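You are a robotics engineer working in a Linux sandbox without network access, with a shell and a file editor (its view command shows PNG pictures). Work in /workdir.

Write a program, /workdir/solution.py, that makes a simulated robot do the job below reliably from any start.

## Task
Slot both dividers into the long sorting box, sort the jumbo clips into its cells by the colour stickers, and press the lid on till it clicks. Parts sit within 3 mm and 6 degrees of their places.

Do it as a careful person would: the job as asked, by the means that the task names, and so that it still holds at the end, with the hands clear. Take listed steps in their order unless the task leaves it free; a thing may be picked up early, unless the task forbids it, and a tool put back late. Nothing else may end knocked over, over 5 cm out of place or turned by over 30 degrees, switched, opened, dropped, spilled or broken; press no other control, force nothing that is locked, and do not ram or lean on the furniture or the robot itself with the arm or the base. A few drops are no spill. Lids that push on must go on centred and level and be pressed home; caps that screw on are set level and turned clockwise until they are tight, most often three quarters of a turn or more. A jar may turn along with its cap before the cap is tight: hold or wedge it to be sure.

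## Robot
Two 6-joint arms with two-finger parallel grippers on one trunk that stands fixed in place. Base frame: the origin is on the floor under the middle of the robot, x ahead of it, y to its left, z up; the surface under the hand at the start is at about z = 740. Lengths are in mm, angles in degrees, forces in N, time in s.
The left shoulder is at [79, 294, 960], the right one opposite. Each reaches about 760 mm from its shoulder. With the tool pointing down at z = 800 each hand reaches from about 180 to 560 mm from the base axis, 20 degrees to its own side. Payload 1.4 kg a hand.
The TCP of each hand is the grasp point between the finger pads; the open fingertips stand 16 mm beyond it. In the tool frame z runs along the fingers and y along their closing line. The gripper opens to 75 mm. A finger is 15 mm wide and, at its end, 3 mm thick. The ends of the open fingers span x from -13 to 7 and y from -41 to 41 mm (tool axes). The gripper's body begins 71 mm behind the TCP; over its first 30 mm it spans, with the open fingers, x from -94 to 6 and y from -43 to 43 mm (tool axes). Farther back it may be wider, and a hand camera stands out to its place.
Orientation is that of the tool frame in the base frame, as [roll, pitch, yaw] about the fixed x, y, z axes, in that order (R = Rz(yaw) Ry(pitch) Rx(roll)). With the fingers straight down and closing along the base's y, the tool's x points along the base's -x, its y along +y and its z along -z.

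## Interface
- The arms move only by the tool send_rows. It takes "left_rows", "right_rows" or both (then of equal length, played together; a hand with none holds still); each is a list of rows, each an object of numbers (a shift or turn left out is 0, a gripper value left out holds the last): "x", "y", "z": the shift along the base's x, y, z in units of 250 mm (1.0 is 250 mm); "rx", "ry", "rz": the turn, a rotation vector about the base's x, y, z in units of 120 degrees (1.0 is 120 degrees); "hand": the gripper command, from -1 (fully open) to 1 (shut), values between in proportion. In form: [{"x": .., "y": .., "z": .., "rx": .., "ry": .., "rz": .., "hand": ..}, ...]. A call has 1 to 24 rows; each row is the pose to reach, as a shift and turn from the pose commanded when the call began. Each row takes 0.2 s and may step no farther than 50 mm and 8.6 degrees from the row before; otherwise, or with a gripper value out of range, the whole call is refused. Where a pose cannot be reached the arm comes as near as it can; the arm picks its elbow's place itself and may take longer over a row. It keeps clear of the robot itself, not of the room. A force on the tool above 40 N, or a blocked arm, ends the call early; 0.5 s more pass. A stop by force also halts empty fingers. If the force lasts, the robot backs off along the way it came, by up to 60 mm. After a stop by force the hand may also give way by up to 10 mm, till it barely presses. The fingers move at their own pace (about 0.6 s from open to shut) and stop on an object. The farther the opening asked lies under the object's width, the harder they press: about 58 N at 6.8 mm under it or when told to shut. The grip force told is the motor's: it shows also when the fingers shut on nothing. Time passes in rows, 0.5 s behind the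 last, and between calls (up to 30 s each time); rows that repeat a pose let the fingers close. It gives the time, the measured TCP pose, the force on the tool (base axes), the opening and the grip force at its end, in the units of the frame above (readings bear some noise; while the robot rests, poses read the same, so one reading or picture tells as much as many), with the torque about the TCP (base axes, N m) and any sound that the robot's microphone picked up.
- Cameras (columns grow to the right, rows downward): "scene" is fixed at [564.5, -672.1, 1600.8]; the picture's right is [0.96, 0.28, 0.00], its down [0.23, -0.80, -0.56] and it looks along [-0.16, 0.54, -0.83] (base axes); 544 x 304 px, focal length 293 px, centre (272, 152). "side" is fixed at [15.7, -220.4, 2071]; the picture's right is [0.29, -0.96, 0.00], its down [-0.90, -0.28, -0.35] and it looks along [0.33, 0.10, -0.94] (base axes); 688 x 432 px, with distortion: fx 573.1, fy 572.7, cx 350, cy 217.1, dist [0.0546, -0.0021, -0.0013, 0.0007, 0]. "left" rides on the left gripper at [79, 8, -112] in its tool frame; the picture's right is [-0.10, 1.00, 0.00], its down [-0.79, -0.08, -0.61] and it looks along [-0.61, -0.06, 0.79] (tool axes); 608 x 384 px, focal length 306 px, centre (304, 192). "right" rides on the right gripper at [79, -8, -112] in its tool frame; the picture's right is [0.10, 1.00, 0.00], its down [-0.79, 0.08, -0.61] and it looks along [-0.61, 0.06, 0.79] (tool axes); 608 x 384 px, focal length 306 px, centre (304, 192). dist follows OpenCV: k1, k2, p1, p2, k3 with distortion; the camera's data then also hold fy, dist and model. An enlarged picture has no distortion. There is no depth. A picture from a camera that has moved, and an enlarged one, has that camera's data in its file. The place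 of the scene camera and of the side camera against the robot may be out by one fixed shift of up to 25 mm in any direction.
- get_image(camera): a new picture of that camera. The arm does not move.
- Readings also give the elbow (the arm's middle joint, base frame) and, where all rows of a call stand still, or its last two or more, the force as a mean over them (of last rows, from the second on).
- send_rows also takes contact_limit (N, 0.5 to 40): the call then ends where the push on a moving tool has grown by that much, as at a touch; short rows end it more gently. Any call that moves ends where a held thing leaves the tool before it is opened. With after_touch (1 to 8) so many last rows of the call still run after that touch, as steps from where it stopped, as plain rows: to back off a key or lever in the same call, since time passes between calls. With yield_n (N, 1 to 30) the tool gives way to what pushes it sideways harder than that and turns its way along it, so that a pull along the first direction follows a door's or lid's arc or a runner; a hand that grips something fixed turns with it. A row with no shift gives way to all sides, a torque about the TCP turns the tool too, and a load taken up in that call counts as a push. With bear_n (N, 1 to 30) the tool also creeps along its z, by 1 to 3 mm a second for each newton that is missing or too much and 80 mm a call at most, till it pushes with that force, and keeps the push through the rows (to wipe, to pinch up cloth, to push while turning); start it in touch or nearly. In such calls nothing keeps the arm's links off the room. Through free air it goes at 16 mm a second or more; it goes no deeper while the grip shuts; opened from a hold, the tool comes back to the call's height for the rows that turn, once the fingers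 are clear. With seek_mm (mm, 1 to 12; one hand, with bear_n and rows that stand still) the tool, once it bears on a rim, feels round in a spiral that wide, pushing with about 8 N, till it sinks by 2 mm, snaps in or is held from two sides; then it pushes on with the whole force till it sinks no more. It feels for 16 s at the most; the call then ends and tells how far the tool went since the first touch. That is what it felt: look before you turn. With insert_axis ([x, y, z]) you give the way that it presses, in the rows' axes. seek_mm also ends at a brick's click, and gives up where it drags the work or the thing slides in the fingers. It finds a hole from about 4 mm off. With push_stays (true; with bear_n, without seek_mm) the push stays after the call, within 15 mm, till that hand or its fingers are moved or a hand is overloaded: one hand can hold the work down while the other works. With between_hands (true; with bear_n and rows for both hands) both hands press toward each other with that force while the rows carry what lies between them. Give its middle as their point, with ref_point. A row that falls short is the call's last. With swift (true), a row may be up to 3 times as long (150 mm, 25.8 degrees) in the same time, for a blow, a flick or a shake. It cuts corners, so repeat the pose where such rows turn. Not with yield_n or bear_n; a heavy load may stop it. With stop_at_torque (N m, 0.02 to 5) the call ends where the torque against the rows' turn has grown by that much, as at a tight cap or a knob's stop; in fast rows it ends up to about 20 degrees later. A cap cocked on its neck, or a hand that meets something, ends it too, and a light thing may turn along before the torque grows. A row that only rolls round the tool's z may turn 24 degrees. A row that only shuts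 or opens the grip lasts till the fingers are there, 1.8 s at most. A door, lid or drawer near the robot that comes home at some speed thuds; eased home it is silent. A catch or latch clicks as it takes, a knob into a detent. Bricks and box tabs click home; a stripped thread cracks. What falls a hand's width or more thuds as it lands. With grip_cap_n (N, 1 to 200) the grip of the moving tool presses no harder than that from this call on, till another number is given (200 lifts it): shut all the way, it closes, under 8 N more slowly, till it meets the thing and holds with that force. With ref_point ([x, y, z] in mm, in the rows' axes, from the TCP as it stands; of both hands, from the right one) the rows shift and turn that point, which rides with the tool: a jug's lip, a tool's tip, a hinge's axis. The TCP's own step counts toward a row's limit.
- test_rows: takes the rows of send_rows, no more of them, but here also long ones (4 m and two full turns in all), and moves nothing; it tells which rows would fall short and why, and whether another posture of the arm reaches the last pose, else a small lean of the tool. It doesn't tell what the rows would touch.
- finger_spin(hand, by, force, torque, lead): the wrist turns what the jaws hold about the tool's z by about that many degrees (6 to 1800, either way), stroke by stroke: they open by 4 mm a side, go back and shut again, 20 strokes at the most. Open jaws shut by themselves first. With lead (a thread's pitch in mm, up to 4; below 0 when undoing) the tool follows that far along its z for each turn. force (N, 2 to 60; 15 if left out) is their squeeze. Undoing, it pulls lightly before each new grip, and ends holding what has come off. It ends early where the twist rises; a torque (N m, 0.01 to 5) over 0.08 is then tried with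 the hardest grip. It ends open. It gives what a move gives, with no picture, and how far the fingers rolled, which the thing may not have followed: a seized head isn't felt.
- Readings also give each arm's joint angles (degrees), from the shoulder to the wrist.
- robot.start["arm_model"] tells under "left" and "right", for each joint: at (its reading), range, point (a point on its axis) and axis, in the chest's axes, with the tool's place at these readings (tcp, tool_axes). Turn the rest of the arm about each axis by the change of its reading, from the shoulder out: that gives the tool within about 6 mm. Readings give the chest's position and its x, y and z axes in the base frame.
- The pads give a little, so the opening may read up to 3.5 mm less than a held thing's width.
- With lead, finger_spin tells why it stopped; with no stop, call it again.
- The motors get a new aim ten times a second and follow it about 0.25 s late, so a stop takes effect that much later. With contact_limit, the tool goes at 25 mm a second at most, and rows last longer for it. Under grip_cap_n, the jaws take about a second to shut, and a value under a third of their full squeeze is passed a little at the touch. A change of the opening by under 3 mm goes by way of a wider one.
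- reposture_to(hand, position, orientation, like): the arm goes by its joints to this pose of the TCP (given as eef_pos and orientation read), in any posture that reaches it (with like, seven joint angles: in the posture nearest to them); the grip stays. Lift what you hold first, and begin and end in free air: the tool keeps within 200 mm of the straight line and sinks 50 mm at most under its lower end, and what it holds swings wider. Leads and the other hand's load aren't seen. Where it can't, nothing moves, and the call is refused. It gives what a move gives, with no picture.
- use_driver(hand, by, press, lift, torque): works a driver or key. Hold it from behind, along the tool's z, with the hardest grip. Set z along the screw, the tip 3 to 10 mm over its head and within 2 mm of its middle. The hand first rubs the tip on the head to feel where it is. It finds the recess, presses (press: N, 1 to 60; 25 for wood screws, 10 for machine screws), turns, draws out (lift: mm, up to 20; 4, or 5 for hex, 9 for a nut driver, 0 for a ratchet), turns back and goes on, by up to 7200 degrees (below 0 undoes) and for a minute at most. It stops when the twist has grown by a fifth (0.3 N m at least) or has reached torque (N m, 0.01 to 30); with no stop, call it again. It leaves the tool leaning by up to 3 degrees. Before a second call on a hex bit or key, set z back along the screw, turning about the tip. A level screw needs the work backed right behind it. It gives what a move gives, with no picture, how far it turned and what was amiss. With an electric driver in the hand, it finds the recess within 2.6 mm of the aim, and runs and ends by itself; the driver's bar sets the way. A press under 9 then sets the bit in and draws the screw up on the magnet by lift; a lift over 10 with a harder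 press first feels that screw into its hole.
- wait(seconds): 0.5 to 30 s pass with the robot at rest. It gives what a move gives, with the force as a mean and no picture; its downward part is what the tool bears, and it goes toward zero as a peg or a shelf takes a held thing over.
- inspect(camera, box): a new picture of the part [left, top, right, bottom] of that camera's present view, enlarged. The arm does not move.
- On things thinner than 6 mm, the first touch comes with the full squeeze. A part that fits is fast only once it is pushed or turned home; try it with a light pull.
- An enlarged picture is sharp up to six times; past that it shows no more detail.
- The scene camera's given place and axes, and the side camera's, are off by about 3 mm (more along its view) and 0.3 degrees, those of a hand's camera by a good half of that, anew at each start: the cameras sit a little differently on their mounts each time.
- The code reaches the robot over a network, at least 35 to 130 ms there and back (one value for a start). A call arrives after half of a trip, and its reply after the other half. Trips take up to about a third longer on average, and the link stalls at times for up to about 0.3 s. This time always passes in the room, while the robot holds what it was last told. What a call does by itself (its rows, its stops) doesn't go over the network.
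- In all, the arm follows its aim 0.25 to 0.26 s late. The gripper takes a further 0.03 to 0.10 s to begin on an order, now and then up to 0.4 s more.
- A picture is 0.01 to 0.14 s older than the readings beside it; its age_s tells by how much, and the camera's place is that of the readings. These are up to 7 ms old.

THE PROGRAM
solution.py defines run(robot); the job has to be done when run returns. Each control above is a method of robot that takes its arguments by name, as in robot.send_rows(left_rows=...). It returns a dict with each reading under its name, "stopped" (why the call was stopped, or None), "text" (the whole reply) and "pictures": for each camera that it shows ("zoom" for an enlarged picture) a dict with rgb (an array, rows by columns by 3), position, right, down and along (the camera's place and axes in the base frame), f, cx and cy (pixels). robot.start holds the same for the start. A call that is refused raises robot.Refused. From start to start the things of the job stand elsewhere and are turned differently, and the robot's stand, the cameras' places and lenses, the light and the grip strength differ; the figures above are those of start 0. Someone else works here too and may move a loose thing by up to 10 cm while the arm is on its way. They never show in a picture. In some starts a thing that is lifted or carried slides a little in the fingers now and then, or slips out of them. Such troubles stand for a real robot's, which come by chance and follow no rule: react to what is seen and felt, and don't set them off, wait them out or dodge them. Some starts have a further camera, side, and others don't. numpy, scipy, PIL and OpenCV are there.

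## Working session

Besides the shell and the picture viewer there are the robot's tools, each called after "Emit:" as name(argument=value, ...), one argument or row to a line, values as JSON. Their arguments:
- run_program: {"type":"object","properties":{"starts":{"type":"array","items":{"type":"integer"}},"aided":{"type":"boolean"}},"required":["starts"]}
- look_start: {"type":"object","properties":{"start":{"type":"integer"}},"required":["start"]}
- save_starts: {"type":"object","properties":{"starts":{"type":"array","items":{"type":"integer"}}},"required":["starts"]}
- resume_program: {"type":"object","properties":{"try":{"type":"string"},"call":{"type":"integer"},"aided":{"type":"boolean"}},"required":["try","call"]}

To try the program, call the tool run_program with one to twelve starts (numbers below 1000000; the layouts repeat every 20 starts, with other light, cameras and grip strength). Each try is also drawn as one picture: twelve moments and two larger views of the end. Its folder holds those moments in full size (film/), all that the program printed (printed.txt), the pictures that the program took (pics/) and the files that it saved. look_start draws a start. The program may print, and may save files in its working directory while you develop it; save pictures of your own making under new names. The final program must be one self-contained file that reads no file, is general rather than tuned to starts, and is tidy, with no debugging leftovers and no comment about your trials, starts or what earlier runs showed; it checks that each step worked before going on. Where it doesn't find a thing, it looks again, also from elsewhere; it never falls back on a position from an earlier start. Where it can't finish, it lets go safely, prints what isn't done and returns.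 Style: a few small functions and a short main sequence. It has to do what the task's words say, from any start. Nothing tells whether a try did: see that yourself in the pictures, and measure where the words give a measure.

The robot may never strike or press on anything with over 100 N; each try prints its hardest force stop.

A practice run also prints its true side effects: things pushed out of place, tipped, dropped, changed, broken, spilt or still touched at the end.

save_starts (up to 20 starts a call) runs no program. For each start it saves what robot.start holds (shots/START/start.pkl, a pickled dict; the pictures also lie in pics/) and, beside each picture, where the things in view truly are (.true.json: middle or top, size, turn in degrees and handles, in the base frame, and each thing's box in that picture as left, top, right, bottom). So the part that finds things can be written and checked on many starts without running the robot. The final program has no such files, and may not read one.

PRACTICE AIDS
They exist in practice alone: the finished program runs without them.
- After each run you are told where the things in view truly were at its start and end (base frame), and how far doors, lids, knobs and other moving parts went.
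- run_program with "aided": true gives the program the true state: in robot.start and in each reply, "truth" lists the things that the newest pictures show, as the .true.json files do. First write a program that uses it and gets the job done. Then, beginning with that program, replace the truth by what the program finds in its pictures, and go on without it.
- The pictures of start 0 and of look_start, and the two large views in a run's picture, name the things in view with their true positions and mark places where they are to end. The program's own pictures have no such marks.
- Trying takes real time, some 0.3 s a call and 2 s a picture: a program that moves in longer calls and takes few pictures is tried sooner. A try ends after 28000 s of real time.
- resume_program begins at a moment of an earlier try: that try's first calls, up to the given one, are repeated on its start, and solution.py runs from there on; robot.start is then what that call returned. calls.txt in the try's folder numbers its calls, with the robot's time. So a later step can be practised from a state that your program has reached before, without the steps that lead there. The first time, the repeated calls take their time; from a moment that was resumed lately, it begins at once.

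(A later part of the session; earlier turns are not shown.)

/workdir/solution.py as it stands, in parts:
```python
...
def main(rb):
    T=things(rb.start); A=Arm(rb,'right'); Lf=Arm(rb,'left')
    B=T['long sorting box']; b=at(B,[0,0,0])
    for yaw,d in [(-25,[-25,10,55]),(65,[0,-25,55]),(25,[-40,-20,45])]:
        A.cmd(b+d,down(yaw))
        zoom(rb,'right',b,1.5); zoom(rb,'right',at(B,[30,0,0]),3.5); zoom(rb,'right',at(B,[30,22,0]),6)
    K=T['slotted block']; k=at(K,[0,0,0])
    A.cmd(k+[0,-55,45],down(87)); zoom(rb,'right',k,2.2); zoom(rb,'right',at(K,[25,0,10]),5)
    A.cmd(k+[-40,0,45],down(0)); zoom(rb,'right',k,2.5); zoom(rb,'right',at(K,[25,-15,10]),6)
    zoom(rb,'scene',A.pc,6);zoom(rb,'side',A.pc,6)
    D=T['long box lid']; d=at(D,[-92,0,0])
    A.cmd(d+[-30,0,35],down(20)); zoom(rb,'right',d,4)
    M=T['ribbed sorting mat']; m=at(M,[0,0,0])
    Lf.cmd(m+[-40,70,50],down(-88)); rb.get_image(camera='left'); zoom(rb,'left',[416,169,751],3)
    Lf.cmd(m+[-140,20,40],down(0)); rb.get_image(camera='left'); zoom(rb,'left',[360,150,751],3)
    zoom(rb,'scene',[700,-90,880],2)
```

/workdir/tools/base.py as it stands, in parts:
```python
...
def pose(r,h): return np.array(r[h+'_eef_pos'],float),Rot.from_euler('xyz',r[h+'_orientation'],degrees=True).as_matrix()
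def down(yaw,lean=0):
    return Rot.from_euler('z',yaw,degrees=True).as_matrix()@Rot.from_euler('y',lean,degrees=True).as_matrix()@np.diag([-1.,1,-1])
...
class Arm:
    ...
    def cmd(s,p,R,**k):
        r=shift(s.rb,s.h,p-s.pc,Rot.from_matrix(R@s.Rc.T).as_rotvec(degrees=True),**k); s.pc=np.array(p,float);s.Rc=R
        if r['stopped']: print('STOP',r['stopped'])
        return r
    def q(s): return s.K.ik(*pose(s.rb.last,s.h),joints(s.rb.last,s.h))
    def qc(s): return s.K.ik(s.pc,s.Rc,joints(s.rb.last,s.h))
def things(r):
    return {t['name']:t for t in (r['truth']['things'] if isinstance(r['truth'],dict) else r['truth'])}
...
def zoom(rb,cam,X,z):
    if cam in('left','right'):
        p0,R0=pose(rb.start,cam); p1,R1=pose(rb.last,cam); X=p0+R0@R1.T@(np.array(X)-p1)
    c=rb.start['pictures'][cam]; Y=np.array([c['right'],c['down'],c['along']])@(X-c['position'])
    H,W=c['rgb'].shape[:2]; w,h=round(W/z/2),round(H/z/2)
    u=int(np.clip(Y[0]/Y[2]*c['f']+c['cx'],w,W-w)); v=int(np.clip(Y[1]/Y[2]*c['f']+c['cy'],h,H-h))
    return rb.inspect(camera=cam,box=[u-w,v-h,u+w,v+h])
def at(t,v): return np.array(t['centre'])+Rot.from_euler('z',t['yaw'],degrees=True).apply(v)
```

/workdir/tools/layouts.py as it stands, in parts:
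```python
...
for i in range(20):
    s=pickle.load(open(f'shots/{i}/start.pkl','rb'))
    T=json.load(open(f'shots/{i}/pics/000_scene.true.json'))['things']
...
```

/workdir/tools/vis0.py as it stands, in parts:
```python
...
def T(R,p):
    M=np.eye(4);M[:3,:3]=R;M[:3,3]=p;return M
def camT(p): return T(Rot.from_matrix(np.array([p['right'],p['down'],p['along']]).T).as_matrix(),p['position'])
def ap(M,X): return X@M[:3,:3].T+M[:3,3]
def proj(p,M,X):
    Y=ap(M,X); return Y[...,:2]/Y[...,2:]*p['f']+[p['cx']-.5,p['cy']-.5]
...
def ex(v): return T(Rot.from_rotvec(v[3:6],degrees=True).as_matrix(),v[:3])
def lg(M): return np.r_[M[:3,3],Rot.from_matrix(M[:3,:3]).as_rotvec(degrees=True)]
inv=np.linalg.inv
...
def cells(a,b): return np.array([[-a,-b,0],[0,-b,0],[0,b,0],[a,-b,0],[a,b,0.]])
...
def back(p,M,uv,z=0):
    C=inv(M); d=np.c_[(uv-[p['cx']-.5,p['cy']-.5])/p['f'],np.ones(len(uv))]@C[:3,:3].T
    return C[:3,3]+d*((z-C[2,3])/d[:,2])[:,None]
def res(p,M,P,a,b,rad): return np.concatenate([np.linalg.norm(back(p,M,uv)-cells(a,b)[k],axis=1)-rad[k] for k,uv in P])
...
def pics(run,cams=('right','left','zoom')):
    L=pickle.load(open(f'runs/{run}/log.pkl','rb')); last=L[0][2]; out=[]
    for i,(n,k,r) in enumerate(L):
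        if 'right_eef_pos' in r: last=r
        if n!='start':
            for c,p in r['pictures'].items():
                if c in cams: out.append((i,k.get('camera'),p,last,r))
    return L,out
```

View /workdir/tmp/a.png

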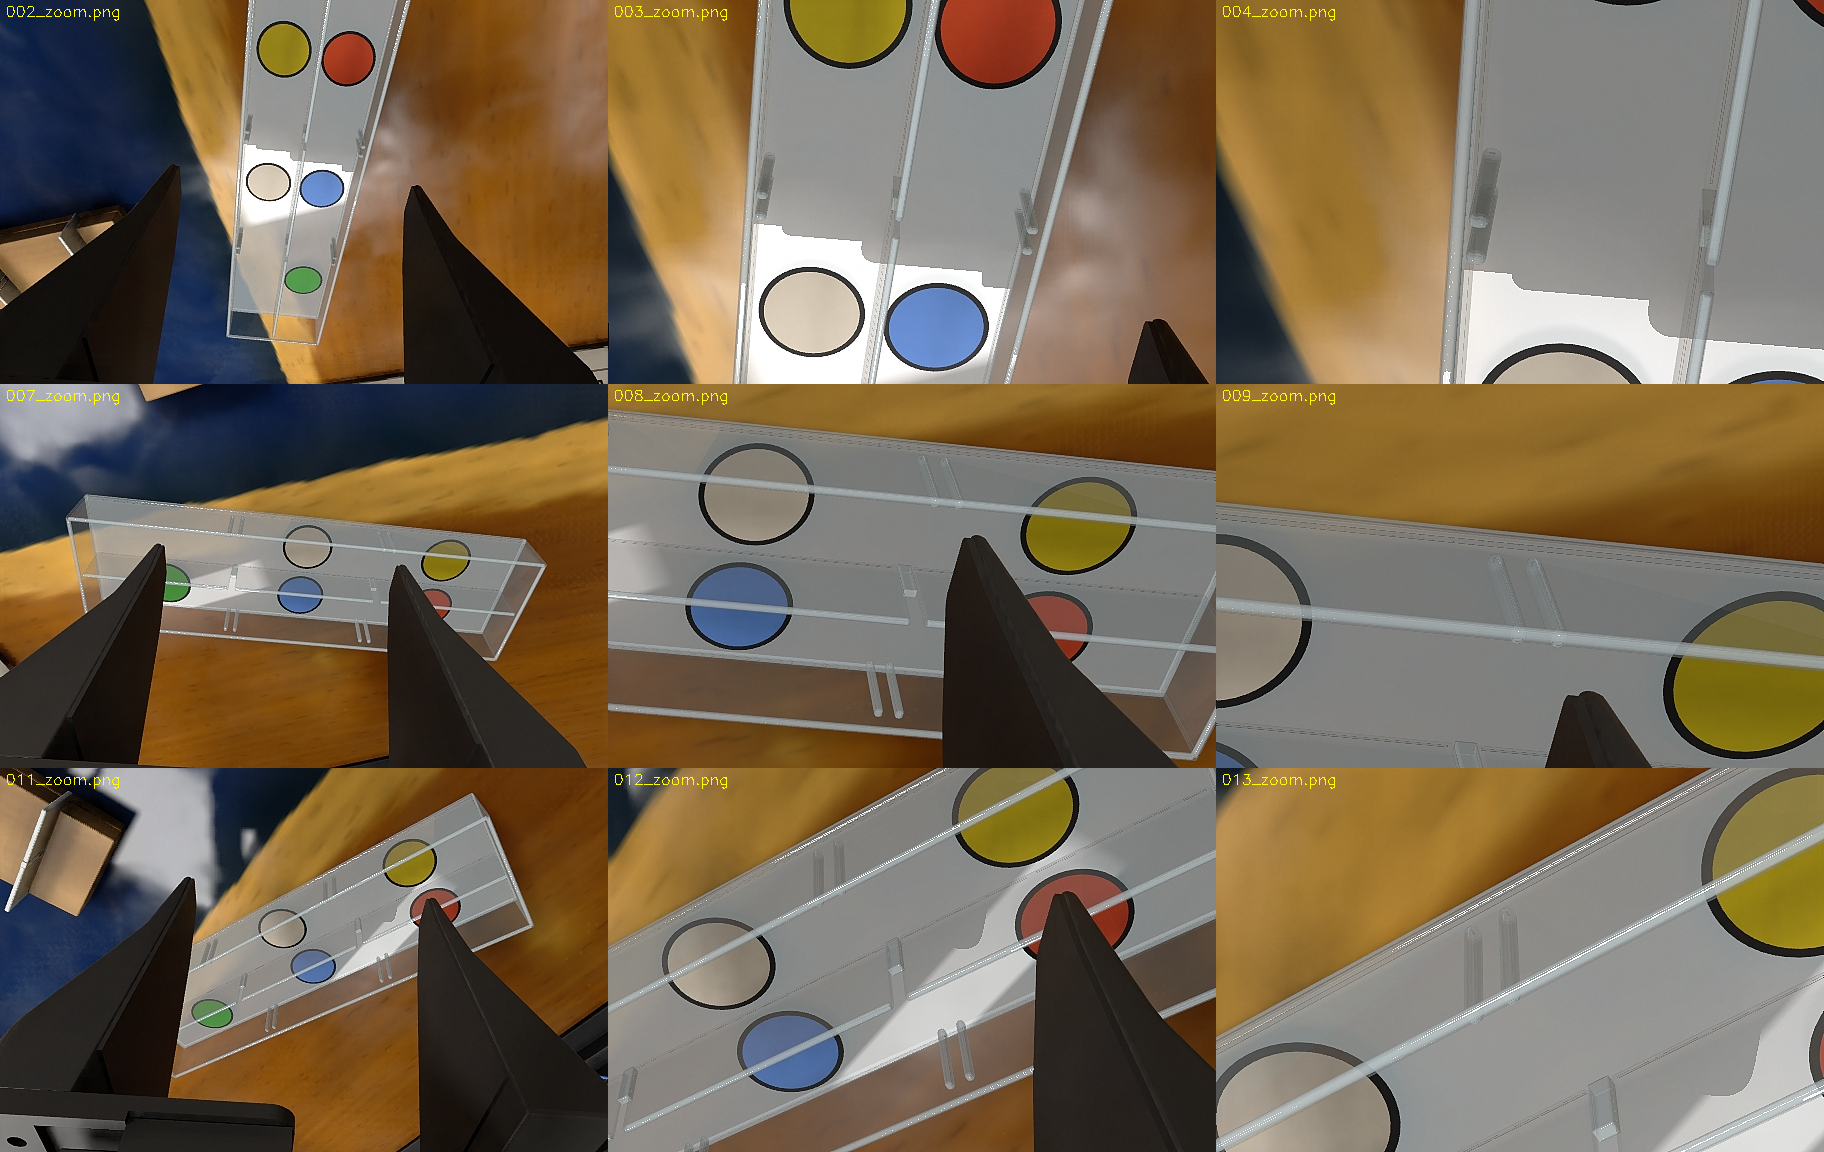

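View /workdir/tmp/b.png

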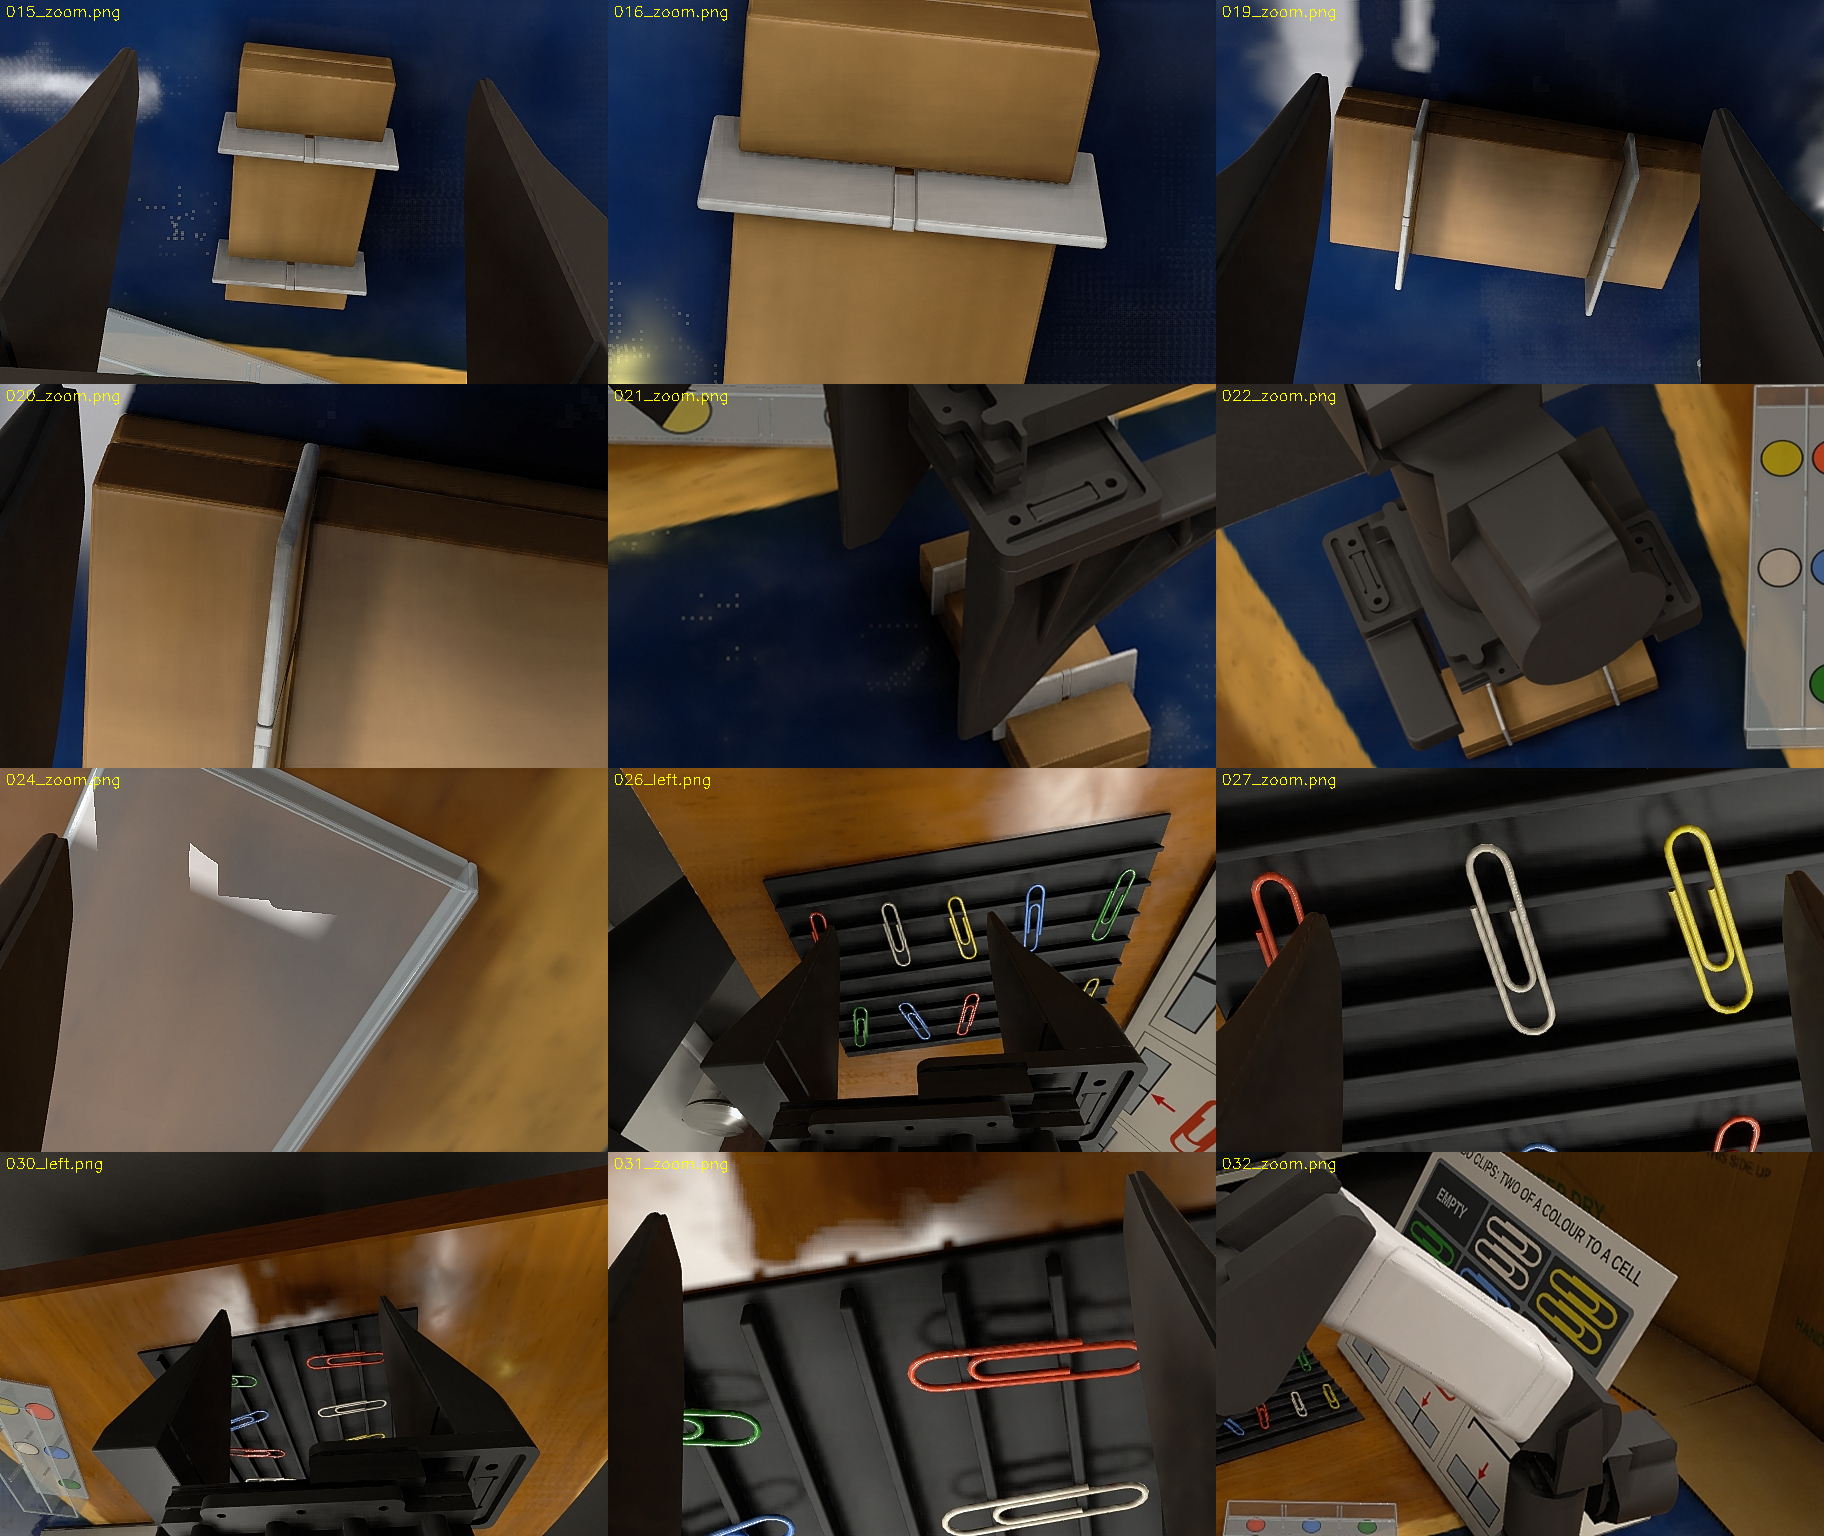

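```bash
cd /workdir; cat > tmp/t.py <<'E'
import sys; sys.path.insert(0,'tools')
from vis0 import *
L,PP=pics('005_start4'); t=things(L[0][2])['long sorting box']; B=ex([*t['centre'][:2],741.6,0,0,t['yaw']])
def edgepts(p,M,a,b,sign,r0,w):
    g=p['rgb'].astype(np.float32).max(2); an=np.arange(72)*np.pi/36; U=np.c_[np.cos(an),np.sin(an),0*an]; rr=np.arange(r0-w,r0+w,.02); out=[]
    for k,c in enumerate(cells(a,b)):
        uv=proj(p,M,c+U[:,None]*rr[:,None]); v=map_coordinates(g,[uv[...,1],uv[...,0]],order=3,cval=np.nan)
        d=np.nan_to_num(np.gradient(v,axis=1)*sign); i=d.argmax(1); good=(i>2)&(i<len(rr)-3)&np.isfinite(v).all(1)&(d.max(1)>1)
        if good.sum()>10: out.append((k,uv[np.arange(72),i][good]))
    return out
init={0:[(303,280),(322,188),(268,182),(349,58),(284,49)],3:[(168,198),(300,211),(307,163),(430,222),(446,176)],6:[(212,245),(313,198),(282,160),(435,141),(409,95)]}
Ms=[];a,b,ro=59.3,12.3,10.5
for k,uv in init.items():
    p=PP[k][2]; M=inv(camT(p))@B
    r=least_squares(lambda v:(proj(p,M@ex(v),cells(a,v[6]))-uv).ravel(),[0]*6+[b]); Ms.append(M@ex(r.x)); print(r.x,r.fun)
for it in range(3):
    D=[(PP[i][2],i//3,edgepts(PP[i][2],Ms[i//3],a,b,1,ro,.8)) for i in range(9) if i%3<2]
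    r=least_squares(lambda v:np.concatenate([res(p,Ms[k]@ex(v[2+6*k:8+6*k]),P,a,b+v[0],[ro+v[1]]*5) for p,k,P in D]),np.zeros(20),loss='cauchy',f_scale=.1)
    Ms=[M@ex(r.x[2+6*k:8+6*k]) for k,M in enumerate(Ms)]; b+=r.x[0];ro+=r.x[1]; print(b,ro,np.median(abs(r.fun)))
for p,k,P in D:
    o=[]
    for j,uv in P:
        X=back(p,Ms[k],uv)[:,:2]; q=least_squares(lambda v:np.linalg.norm(X-v[:2],axis=1)-v[2],[*X.mean(0),10],loss='cauchy',f_scale=.1); o.append(q.x)
    print(k,*o)
for k in range(3): print(lg(inv(B)@camT(PP[3*k][2])@Ms[k]), (B@inv(Ms[k]))[:3,3]-PP[3*k][2]['position'])
pickle.dump(Ms,open('tmp/Ms.pkl','wb'))
def plane(i,o,u,v,W,H,s):
    x,y=np.meshgrid((np.arange(W)-W/2)/s,(np.arange(H)-H/2)/s)
    uv=proj(PP[i][2],Ms[i//3],np.array(o)+x[...,None]*np.array(u)+y[...,None]*np.array(v))
    return cv2.remap(PP[i][2]['rgb'][...,::-1].copy(),uv.astype(np.float32),None,cv2.INTER_CUBIC)
def on(i,uv,ax,val):
    p=PP[i][2];C=inv(Ms[i//3]); d=C[:3,:3]@np.r_[(np.array(uv)-[p['cx']-.5,p['cy']-.5])/p['f'],1]; return C[:3,3]+d*(val-C[ax,3])/d[ax]
def tri(*o):
    r=least_squares(lambda X:np.concatenate([proj(PP[i][2],Ms[i//3],X)-uv for i,uv in o]),[0,0,0.]); return r.x,abs(r.fun).max()
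print('spine',on(4,(301,239),1,0),on(4,(319,240),1,0),on(4,(301,208),1,0),on(3,(83,191),1,0),on(3,(515,230),1,0))
print('corner',tri((3,(545,181)),(6,(486,46))),tri((3,(496,275)),(6,(532,158))),tri((3,(526,156)),(6,(472,26))),tri((0,(228,337)),(3,(67,133))),tri((0,(318,345)),(6,(174,309))))
print('rib',tri((4,(270,330)),(7,(341,317)),(1,(419,251))),tri((4,(290,332)),(7,(360,309)),(1,(424,231))))
E
python3 tmp/t.py
```

```text
[-1.42  3.38  1.17  1.72 -0.44 -1.97 12.5 ] [-0.   -0.02  0.05 -0.04 -0.01  0.08 -0.05  0.1   0.02 -0.11]
[ 1.1  -1.    1.74 -0.35 -2.15 -0.58 12.15] [-0.07  0.33  0.3  -0.58 -0.15 -0.13 -0.09  0.26  0.02  0.12]
[-1.72  2.24  1.26 -0.1  -1.35 -1.71 12.39] [ 0.11 -0.01 -0.12 -0.01 -0.03  0.08 -0.16  0.1   0.19 -0.15]
12.337863358942425 10.384580585283507 0.03469106598905913
12.338985338005902 10.386593538712516 0.03790549832018186
12.339620452311468 10.386841607923925 0.03955405391414324
0 [-59.33 -12.35  10.36] [ -0.03 -12.34  10.32] [-0.02 12.33 10.3 ] [ 59.32 -12.35  10.38] [59.3  12.34 10.4 ]
0 [  0.02 -12.34  10.39] [ 0.01 12.36 10.4 ] [ 59.3  -12.35  10.39] [59.32 12.36 10.42]
1 [-59.27 -12.33  10.36] [ -0.   -12.34  10.36] [ 0.   12.35 10.37] [ 59.36 -12.35  10.34] [59.31 12.35 10.37]
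1 [ -0.   -12.33  10.41] [-0.   12.33 10.41] [ 59.29 -12.33  10.4 ] [59.29 12.33 10.4 ]
2 [-59.31 -12.34  10.37] [ -0.01 -12.34  10.38] [ 0.   12.36 10.37] [ 59.3  -12.33  10.38] [59.3  12.34 10.37]
2 [  0.02 -12.34  10.41] [ 0.   12.33 10.41] [ 59.3  -12.33  10.41] [59.29 12.33 10.41]
[-1.77  3.51  0.97  0.06 -0.89 -1.84] [-3.89  1.51 -2.72]
[ 1.04 -1.14  1.89  0.26 -1.06 -1.34] [-0.26 -1.51 -2.03]
[-1.86  2.09  1.35  0.2  -1.09 -1.8 ] [-1.94  0.03 -3.11]
spine [28.07  0.   17.72] [31.3   0.   17.53] [29.52  0.    7.94] [-87.6    0.    17.49] [88.36  0.   17.12]
corner (array([89.06, 25.36, 18.27]), np.float64(1.3667569388836114)) (array([ 88.89, -24.02,  19.26]), np.float64(0.6039119912526303)) (array([89.25, 25.53, -0.04]), np.float64(0.08870328544503536)) (array([-89.35,  24.71,  18.13]), np.float64(1.2022429115485807)) (array([-90.56, -25.48,  17.62]), np.float64(0.20383850494704348))
rib (array([ 27.61, -22.9 ,  15.52]), np.float64(0.9405118378435304)) (array([ 31.44, -22.89,  15.57]), np.float64(1.0804390185885495))
```

```bash
cd /workdir
cat tools/base.py > solution.py; cat >> solution.py <<'E'
def main(rb):
    A=Arm(rb,'right'); out=open('o.txt','w')
    P=np.array([430,-150,820.]); R=down(20)
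    A.cmd(P+[0,0,30],R); A.cmd(P,R,step=10)
    def show(tag):
        p,Q=pose(rb.last,'right'); print(tag,'cmd',A.pc-P,'at',p-P,Rot.from_matrix(Q@R.T).as_rotvec(degrees=True),A.q()-A.qc(),file=out)
    show('0')
    for i in range(4): A.cmd(A.pc,R); show('still')
    for i in range(2): A.cmd(A.pc,R,hold=8); show('hold')
    for i in range(8): A.cmd(A.pc+[0,0,-1],R); show('dz')
    for i in range(10): A.cmd(A.pc+[.5,0,0],R); show('dx')
    for i in range(10): A.cmd(A.pc+[-.5,0,0],R); show('dx')
    for i in range(8): A.cmd(A.pc+[0,.5,0],R); show('dy')
    for i in range(4): A.cmd(A.pc+[0,0,-6],R,step=1.5); show('dz')
E
```

```text
(no output)
```

Emit:
run_program(
  starts=[4],
)

```text
start 4: the program ran to its end; ended at 43 s after 48 calls; force stops 0; side effects: none; picture: runs/006_start4/film.png
truly, at the start (base frame, mm): long sorting box middle [443.0, -108.0, 750.0], turned 155.0 degrees; box divider middle [448.0, -212.0, 755.0], turned -93.0 degrees; box divider middle [445.0, -262.0, 755.0], turned -93.0 degrees; jumbo clip middle [370.0, 169.0, 751.0], turned -92.0 degrees; jumbo clip middle [375.0, 85.0, 751.0], turned 78.0 degrees; jumbo clip middle [416.0, 169.0, 751.0], turned -84.0 degrees; jumbo clip middle [420.0, 85.0, 751.0], turned 109.0 degrees; jumbo clip middle [459.0, 168.0, 751.0], turned -76.0 degrees; jumbo clip middle [462.0, 86.0, 751.0], turned 79.0 degrees; jumbo clip middle [504.0, 169.0, 751.0], turned 94.0 degrees; jumbo clip middle [510.0, 89.0, 751.0], turned -97.0 degrees; jumbo clip middle [552.0, 172.0, 751.0], turned -97.0 degrees; jumbo clip middle [553.0, 87.0, 751.0], turned -97.0 degrees; long box lid middle [605.0, -381.0, 744.0], turned 0.0 degrees; ribbed sorting mat middle [462.0, 128.0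, 745.0], turned -88.0 degrees; slotted block middle [447.0, -237.0, 747.0], turned -93.0 degrees
truly, at the end (base frame, mm): long sorting box middle [443.0, -108.0, 750.0], turned 155.0 degrees; box divider middle [448.0, -212.0, 755.0], turned -93.0 degrees; box divider middle [445.0, -262.0, 755.0], turned -93.0 degrees; jumbo clip middle [370.0, 169.0, 751.0], turned -92.0 degrees; jumbo clip middle [375.0, 85.0, 751.0], turned 78.0 degrees; jumbo clip middle [416.0, 169.0, 751.0], turned -84.0 degrees; jumbo clip middle [420.0, 85.0, 751.0], turned 109.0 degrees; jumbo clip middle [459.0, 168.0, 751.0], turned -76.0 degrees; jumbo clip middle [462.0, 86.0, 751.0], turned 79.0 degrees; jumbo clip middle [504.0, 169.0, 751.0], turned 94.0 degrees; jumbo clip middle [510.0, 89.0, 751.0], turned -97.0 degrees; jumbo clip middle [552.0, 172.0, 751.0], turned -97.0 degrees; jumbo clip middle [553.0, 87.0, 751.0], turned -97.0 degrees; long box lid middle [605.0, -381.0, 744.0], turned 0.0 degrees; slotted block middle [447.0, -237.0, 747.0], turned -93.0 degrees; ribbed sorting mat middle [462.0, 128.0, 745.0], turned -88.0 degrees
```

```bash
cd /workdir; cat runs/006*/o.txt
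```

```text
0 cmd [0. 0. 0.] at [1.5 2.3 7. ] [ 0.27 -0.75 -0.2 ] [ 0.19 -0.86 -0.3   0.36  0.03  0.39]
still cmd [0. 0. 0.] at [1.5 2.1 6.9] [ 0.27 -0.75 -0.2 ] [ 0.17 -0.87 -0.26  0.33  0.03  0.37]
still cmd [0. 0. 0.] at [1.4 2.1 6.8] [ 0.27 -0.75 -0.2 ] [ 0.18 -0.88 -0.22  0.3   0.03  0.38]
still cmd [0. 0. 0.] at [1.4 2.  6.8] [ 0.27 -0.75 -0.2 ] [ 0.16 -0.89 -0.2   0.29  0.03  0.36]
still cmd [0. 0. 0.] at [1.4 2.  6.7] [ 0.27 -0.75 -0.2 ] [ 0.16 -0.88 -0.19  0.27  0.03  0.36]
hold cmd [0. 0. 0.] at [1.3 1.8 6.6] [ 0.24 -0.66 -0.3 ] [ 0.13 -0.81 -0.27  0.39  0.03  0.43]
hold cmd [0. 0. 0.] at [1.1 1.9 6.5] [ 0.24 -0.66 -0.3 ] [ 0.16 -0.84 -0.2   0.34  0.03  0.46]
dz cmd [ 0.  0. -1.] at [0.8 1.8 5.4] [ 0.24 -0.66 -0.3 ] [ 0.16 -0.9  -0.06  0.27  0.03  0.46]
dz cmd [ 0.  0. -2.] at [0.7 1.7 4. ] [ 0.24 -0.66 -0.3 ] [ 0.15 -0.91  0.04  0.17  0.03  0.45]
dz cmd [ 0.  0. -3.] at [0.3 1.4 3.1] [ 0.17 -0.47 -0.3 ] [ 0.13 -0.83 -0.09  0.42  0.02  0.43]
dz cmd [ 0.  0. -4.] at [1.  1.7 2.7] [ 0.27 -0.75 -0.3 ] [ 0.14 -1.01  0.03  0.18  0.03  0.44]
dz cmd [ 0.  0. -5.] at [1.4 1.7 1.3] [ 0.27 -0.75 -0.3 ] [ 0.12 -0.89 -0.07  0.17  0.03  0.42]
dz cmd [ 0.  0. -6.] at [1.4 1.6 1.3] [ 0.27 -0.75 -0.3 ] [ 0.11 -0.99 -0.15  0.34  0.03  0.41]
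dz cmd [ 0.  0. -7.] at [ 0.8  1.6 -1. ] [ 0.14 -0.38 -0.3 ] [ 0.13 -0.61 -0.44  0.65  0.02  0.43]
dz cmd [ 0.  0. -8.] at [ 1.8  2.2 -1.7] [ 0.24 -0.66 -0.3 ] [ 0.16 -0.68 -0.43  0.42  0.03  0.46]
dx cmd [ 0.5  0.  -8. ] at [ 1.8  1.9 -2.1] [ 0.2  -0.56 -0.3 ] [ 0.14 -0.68 -0.33  0.41  0.02  0.44]
dx cmd [ 1.  0. -8.] at [ 1.8  1.9 -2.2] [ 0.2  -0.56 -0.3 ] [ 0.17 -0.77 -0.13  0.3   0.02  0.47]
dx cmd [ 1.5  0.  -8. ] at [ 0.8  1.5 -4.4] [ 0.1  -0.28 -0.3 ] [ 0.19 -0.63  0.2   0.13  0.01  0.49]
dx cmd [ 2.  0. -8.] at [ 0.8  1.5 -4.7] [ 0.1  -0.28 -0.3 ] [ 0.21 -0.71  0.42 -0.01  0.01  0.51]
dx cmd [ 2.5  0.  -8. ] at [ 0.9  1.5 -4.7] [ 0.1  -0.28 -0.3 ] [ 0.23 -0.79  0.57 -0.08  0.01  0.53]
dx cmd [ 3.  0. -8.] at [ 0.9  1.3 -4.8] [ 0.1  -0.28 -0.3 ] [ 0.23 -0.9   0.79 -0.19  0.01  0.53]
dx cmd [ 3.5  0.  -8. ] at [ 2.4  1.8 -4.7] [ 0.14 -0.38 -0.3 ] [ 0.24 -0.76  0.5  -0.14  0.02  0.54]
dx cmd [ 4.  0. -8.] at [ 2.5  1.8 -4.7] [ 0.14 -0.38 -0.3 ] [ 0.26 -0.85  0.65 -0.21  0.02  0.56]
dx cmd [ 4.5  0.  -8. ] at [ 3.6  1.8 -4.9] [ 0.17 -0.47 -0.3 ] [ 0.23 -0.81  0.61 -0.31  0.02  0.53]
dx cmd [ 5.  0. -8.] at [ 4.4  2.1 -4.9] [ 0.17 -0.47 -0.3 ] [ 0.26 -0.72  0.46 -0.24  0.02  0.56]
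dx cmd [ 4.5  0.  -8. ] at [ 4.3  2.5 -5. ] [ 0.17 -0.47 -0.3 ] [ 0.28 -0.59  0.25 -0.16  0.02  0.58]
dx cmd [ 4.  0. -8.] at [ 4.5  2.1 -4.9] [ 0.2  -0.56 -0.3 ] [ 0.21 -0.59  0.2  -0.21  0.02  0.5 ]
dx cmd [ 3.5  0.  -8. ] at [ 4.5  2.2 -4.9] [ 0.2  -0.56 -0.3 ] [ 0.19 -0.48 -0.   -0.12  0.02  0.49]
dx cmd [ 3.  0. -8.] at [ 4.5  2.2 -4.9] [ 0.2  -0.56 -0.3 ] [ 0.17 -0.37 -0.19 -0.04  0.02  0.47]
dx cmd [ 2.5  0.  -8. ] at [ 4.5  2.2 -4.9] [ 0.2  -0.56 -0.3 ] [ 0.15 -0.27 -0.38  0.05  0.02  0.45]
dx cmd [ 2.  0. -8.] at [ 4.4  2.2 -5. ] [ 0.2  -0.56 -0.3 ] [ 0.13 -0.18 -0.52  0.1   0.02  0.43]
dx cmd [ 1.5  0.  -8. ] at [ 3.   1.7 -6. ] [ 0.1  -0.28 -0.3 ] [ 0.11 -0.02 -0.5   0.22  0.01  0.41]
dx cmd [ 1.  0. -8.] at [ 3.   1.7 -6. ] [ 0.1  -0.28 -0.3 ] [ 0.08  0.08 -0.69  0.31  0.01  0.38]
dx cmd [ 0.5  0.  -8. ] at [ 1.6  1.6 -6.6] [ 0.03 -0.09 -0.3 ] [ 0.11  0.14 -0.61  0.37  0.    0.41]
dx cmd [ 0.  0. -8.] at [ 1.5  1.4 -6.7] [ 0.03 -0.09 -0.3 ] [ 0.07  0.21 -0.72  0.41  0.    0.37]
dy cmd [ 0.   0.5 -8. ] at [ 1.5  1.4 -6.8] [ 0.03 -0.09 -0.3 ] [ 0.01  0.18 -0.63  0.35  0.    0.31]
dy cmd [ 0.  1. -8.] at [ 1.4  1.4 -6.8] [ 0.03 -0.09 -0.3 ] [-0.05  0.12 -0.52  0.3   0.    0.25]
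dy cmd [ 0.   1.5 -8. ] at [ 0.5  1.4 -7.2] [ 0.   0.  -0.2] [-0.06  0.02 -0.24  0.21 -0.    0.14]
dy cmd [ 0.  2. -8.] at [ 0.   2.6 -7.2] [-0.03  0.09 -0.1 ] [ 0.06  0.08 -0.32  0.34 -0.    0.16]
dy cmd [ 0.   2.5 -8. ] at [ 0.1  2.3 -7.1] [-0.03  0.09 -0.1 ] [-0.04  0.03 -0.25  0.32 -0.    0.06]
dy cmd [ 0.  3. -8.] at [ 0.   2.4 -7.2] [-0.03  0.09 -0.1 ] [-0.08 -0.02 -0.14  0.26 -0.    0.02]
dy cmd [ 0.   3.5 -8. ] at [-0.2  2.6 -7.3] [-0.03  0.09 -0.1 ] [-0.11 -0.08 -0.01  0.19 -0.   -0.01]
dy cmd [ 0.  4. -8.] at [-0.1  2.7 -7.2] [-0.03  0.09 -0.1 ] [-0.16 -0.1   0.    0.2  -0.   -0.06]
dz cmd [  0.   4. -14.] at [ 2.6  3.7 -8.4] [ 0.2  -0.56 -0.1 ] [-0.16 -0.59 -0.42  0.4   0.02 -0.06]
dz cmd [  0.   4. -20.] at [  2.8   4.  -13.6] [ 0.27 -0.75 -0.1 ] [-0.13 -0.81 -0.24  0.26  0.03 -0.03]
dz cmd [  0.   4. -26.] at [  2.7   4.  -18.4] [ 0.31 -0.85 -0.1 ] [-0.13 -1.06 -0.1   0.26  0.04 -0.03]
dz cmd [  0.   4. -32.] at [  2.4   3.8 -26.8] [ 0.17 -0.47 -0.1 ] [-0.14 -0.54 -0.39  0.43  0.02 -0.04]
```

```bash
cd /workdir; cat > tmp/t.py <<'E'
import sys; sys.path.insert(0,'tools')
from vis0 import *
S=[pickle.load(open(f'shots/{i}/start.pkl','rb')) for i in range(20)]
rows=[]
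for h in ['right','left']:
    im=np.median([s['pictures'][h]['rgb'] for s in S],0).astype(np.uint8); im=(255*(im/255)**.55).astype(np.uint8)[...,::-1].copy()
    m=np.mean([lg(inv(T(*pose(s,h)[::-1]))@camT(s['pictures'][h])) for s in S],0); print(m,np.std([lg(inv(T(*pose(s,h)[::-1]))@camT(s['pictures'][h])) for s in S],0)); M=inv(ex(m)); p=S[0]['pictures'][h]
    k=5.5
    def pl(f,a0,a1):
        a,z=np.meshgrid(np.arange(a0,a1,1/k),np.arange(25,-85,-1/k))
        o=cv2.remap(im,proj(p,M,f(a,z)).astype(np.float32),None,cv2.INTER_CUBIC)
        for A in range(a0,a1,10):
            cv2.putText(o,str(A),(int((A-a0)*k),10),0,.35,(0,255,255))
            for Z in range(20,-85,-10): cv2.circle(o,(int((A-a0)*k),int((25-Z)*k)),1,(0,255,0),-1)
        for Z in range(20,-85,-10): cv2.putText(o,str(Z),(0,int((25-Z)*k)),0,.35,(0,255,255))
        return o
    rows.append(np.hstack([pl(lambda a,z:np.dstack([0*a+7,a,z]),-80,80),pl(lambda a,z:np.dstack([a,0*a+37.5,z]),-70,15),pl(lambda a,z:np.dstack([a,0*a-37.5,z]),-70,15)]))
cv2.imwrite('tmp/a.png',np.vstack(rows))
E
python3 tmp/t.py
```

```text
[  78.74   -7.6  -111.83  -30.57  -27.69   81.1 ] [1.03 0.76 0.15 0.06 0.07 0.03]
[  79.01    7.7  -113.16  -28.44  -31.35   91.77] [0.18 0.18 0.18 0.06 0.08 0.04]
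```

View /workdir/tmp/a.png

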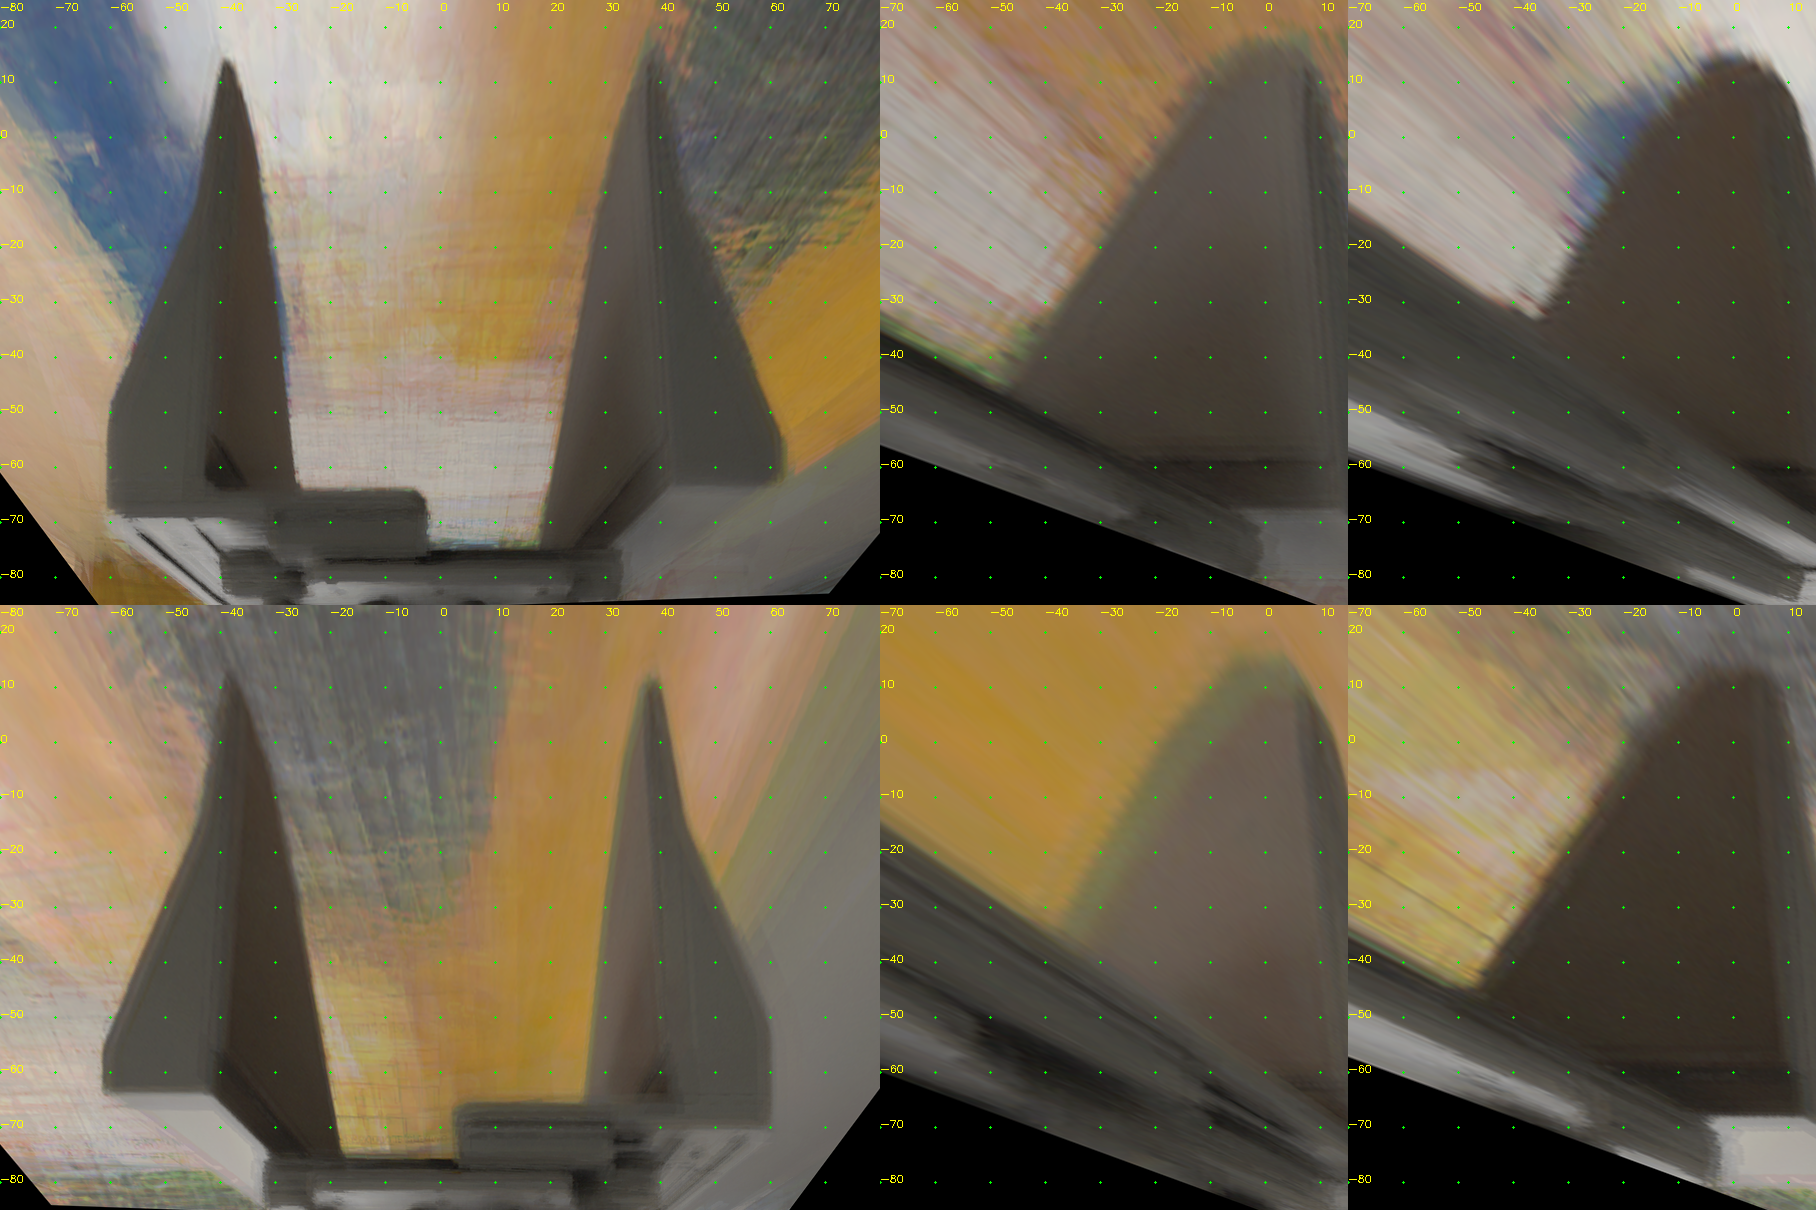

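```bash
cd /workdir; cat tools/base.py > solution.py; cat >> solution.py <<'E'
def main(rb):
    T=things(rb.start); A=Arm(rb,'right'); Lf=Arm(rb,'left')
    B=T['long sorting box']; b=at(B,[0,0,0])
    Lf.cmd(np.array([300,400,950.]),down(0))
    for yaw,lean,d in [(0,0,[0,0,40]),(90,0,[0,0,40]),(-60,0,[0,0,40]),(0,-25,[0,0,40]),(0,0,[-120,0,170]),(0,0,[-80,-160,150]),(0,0,[-80,140,150])]:
        A.cmd(b+d,down(yaw,lean)); zoom(rb,'right',b,1.4 if d[2]<100 else 2.2)
    A.cmd(b+[-30,0,100],down(0))
    rb.inspect(camera='right',box=[203,110,405,238])
    A.cmd(A.pc,A.Rc,hand=.5,hold=2); rb.inspect(camera='right',box=[203,110,405,238])
    Lf.cmd(b+[-30,190,170],down(-90)); zoom(rb,'left',A.pc,6)
    A.cmd(np.array([300,-420,950.]),down(0))
    for yaw,lean,d in [(-30,-15,[0,0,50]),(-90,-10,[0,0,50]),(0,0,[-80,140,150])]:
        Lf.cmd(b+d,down(yaw,lean)); zoom(rb,'left',b,1.4 if d[2]<100 else 2.2)
    Lf.cmd(b+[-50,0,100],down(-20,-5)); rb.inspect(camera='left',box=[203,110,405,238])
E
```

```text
(no output)
```

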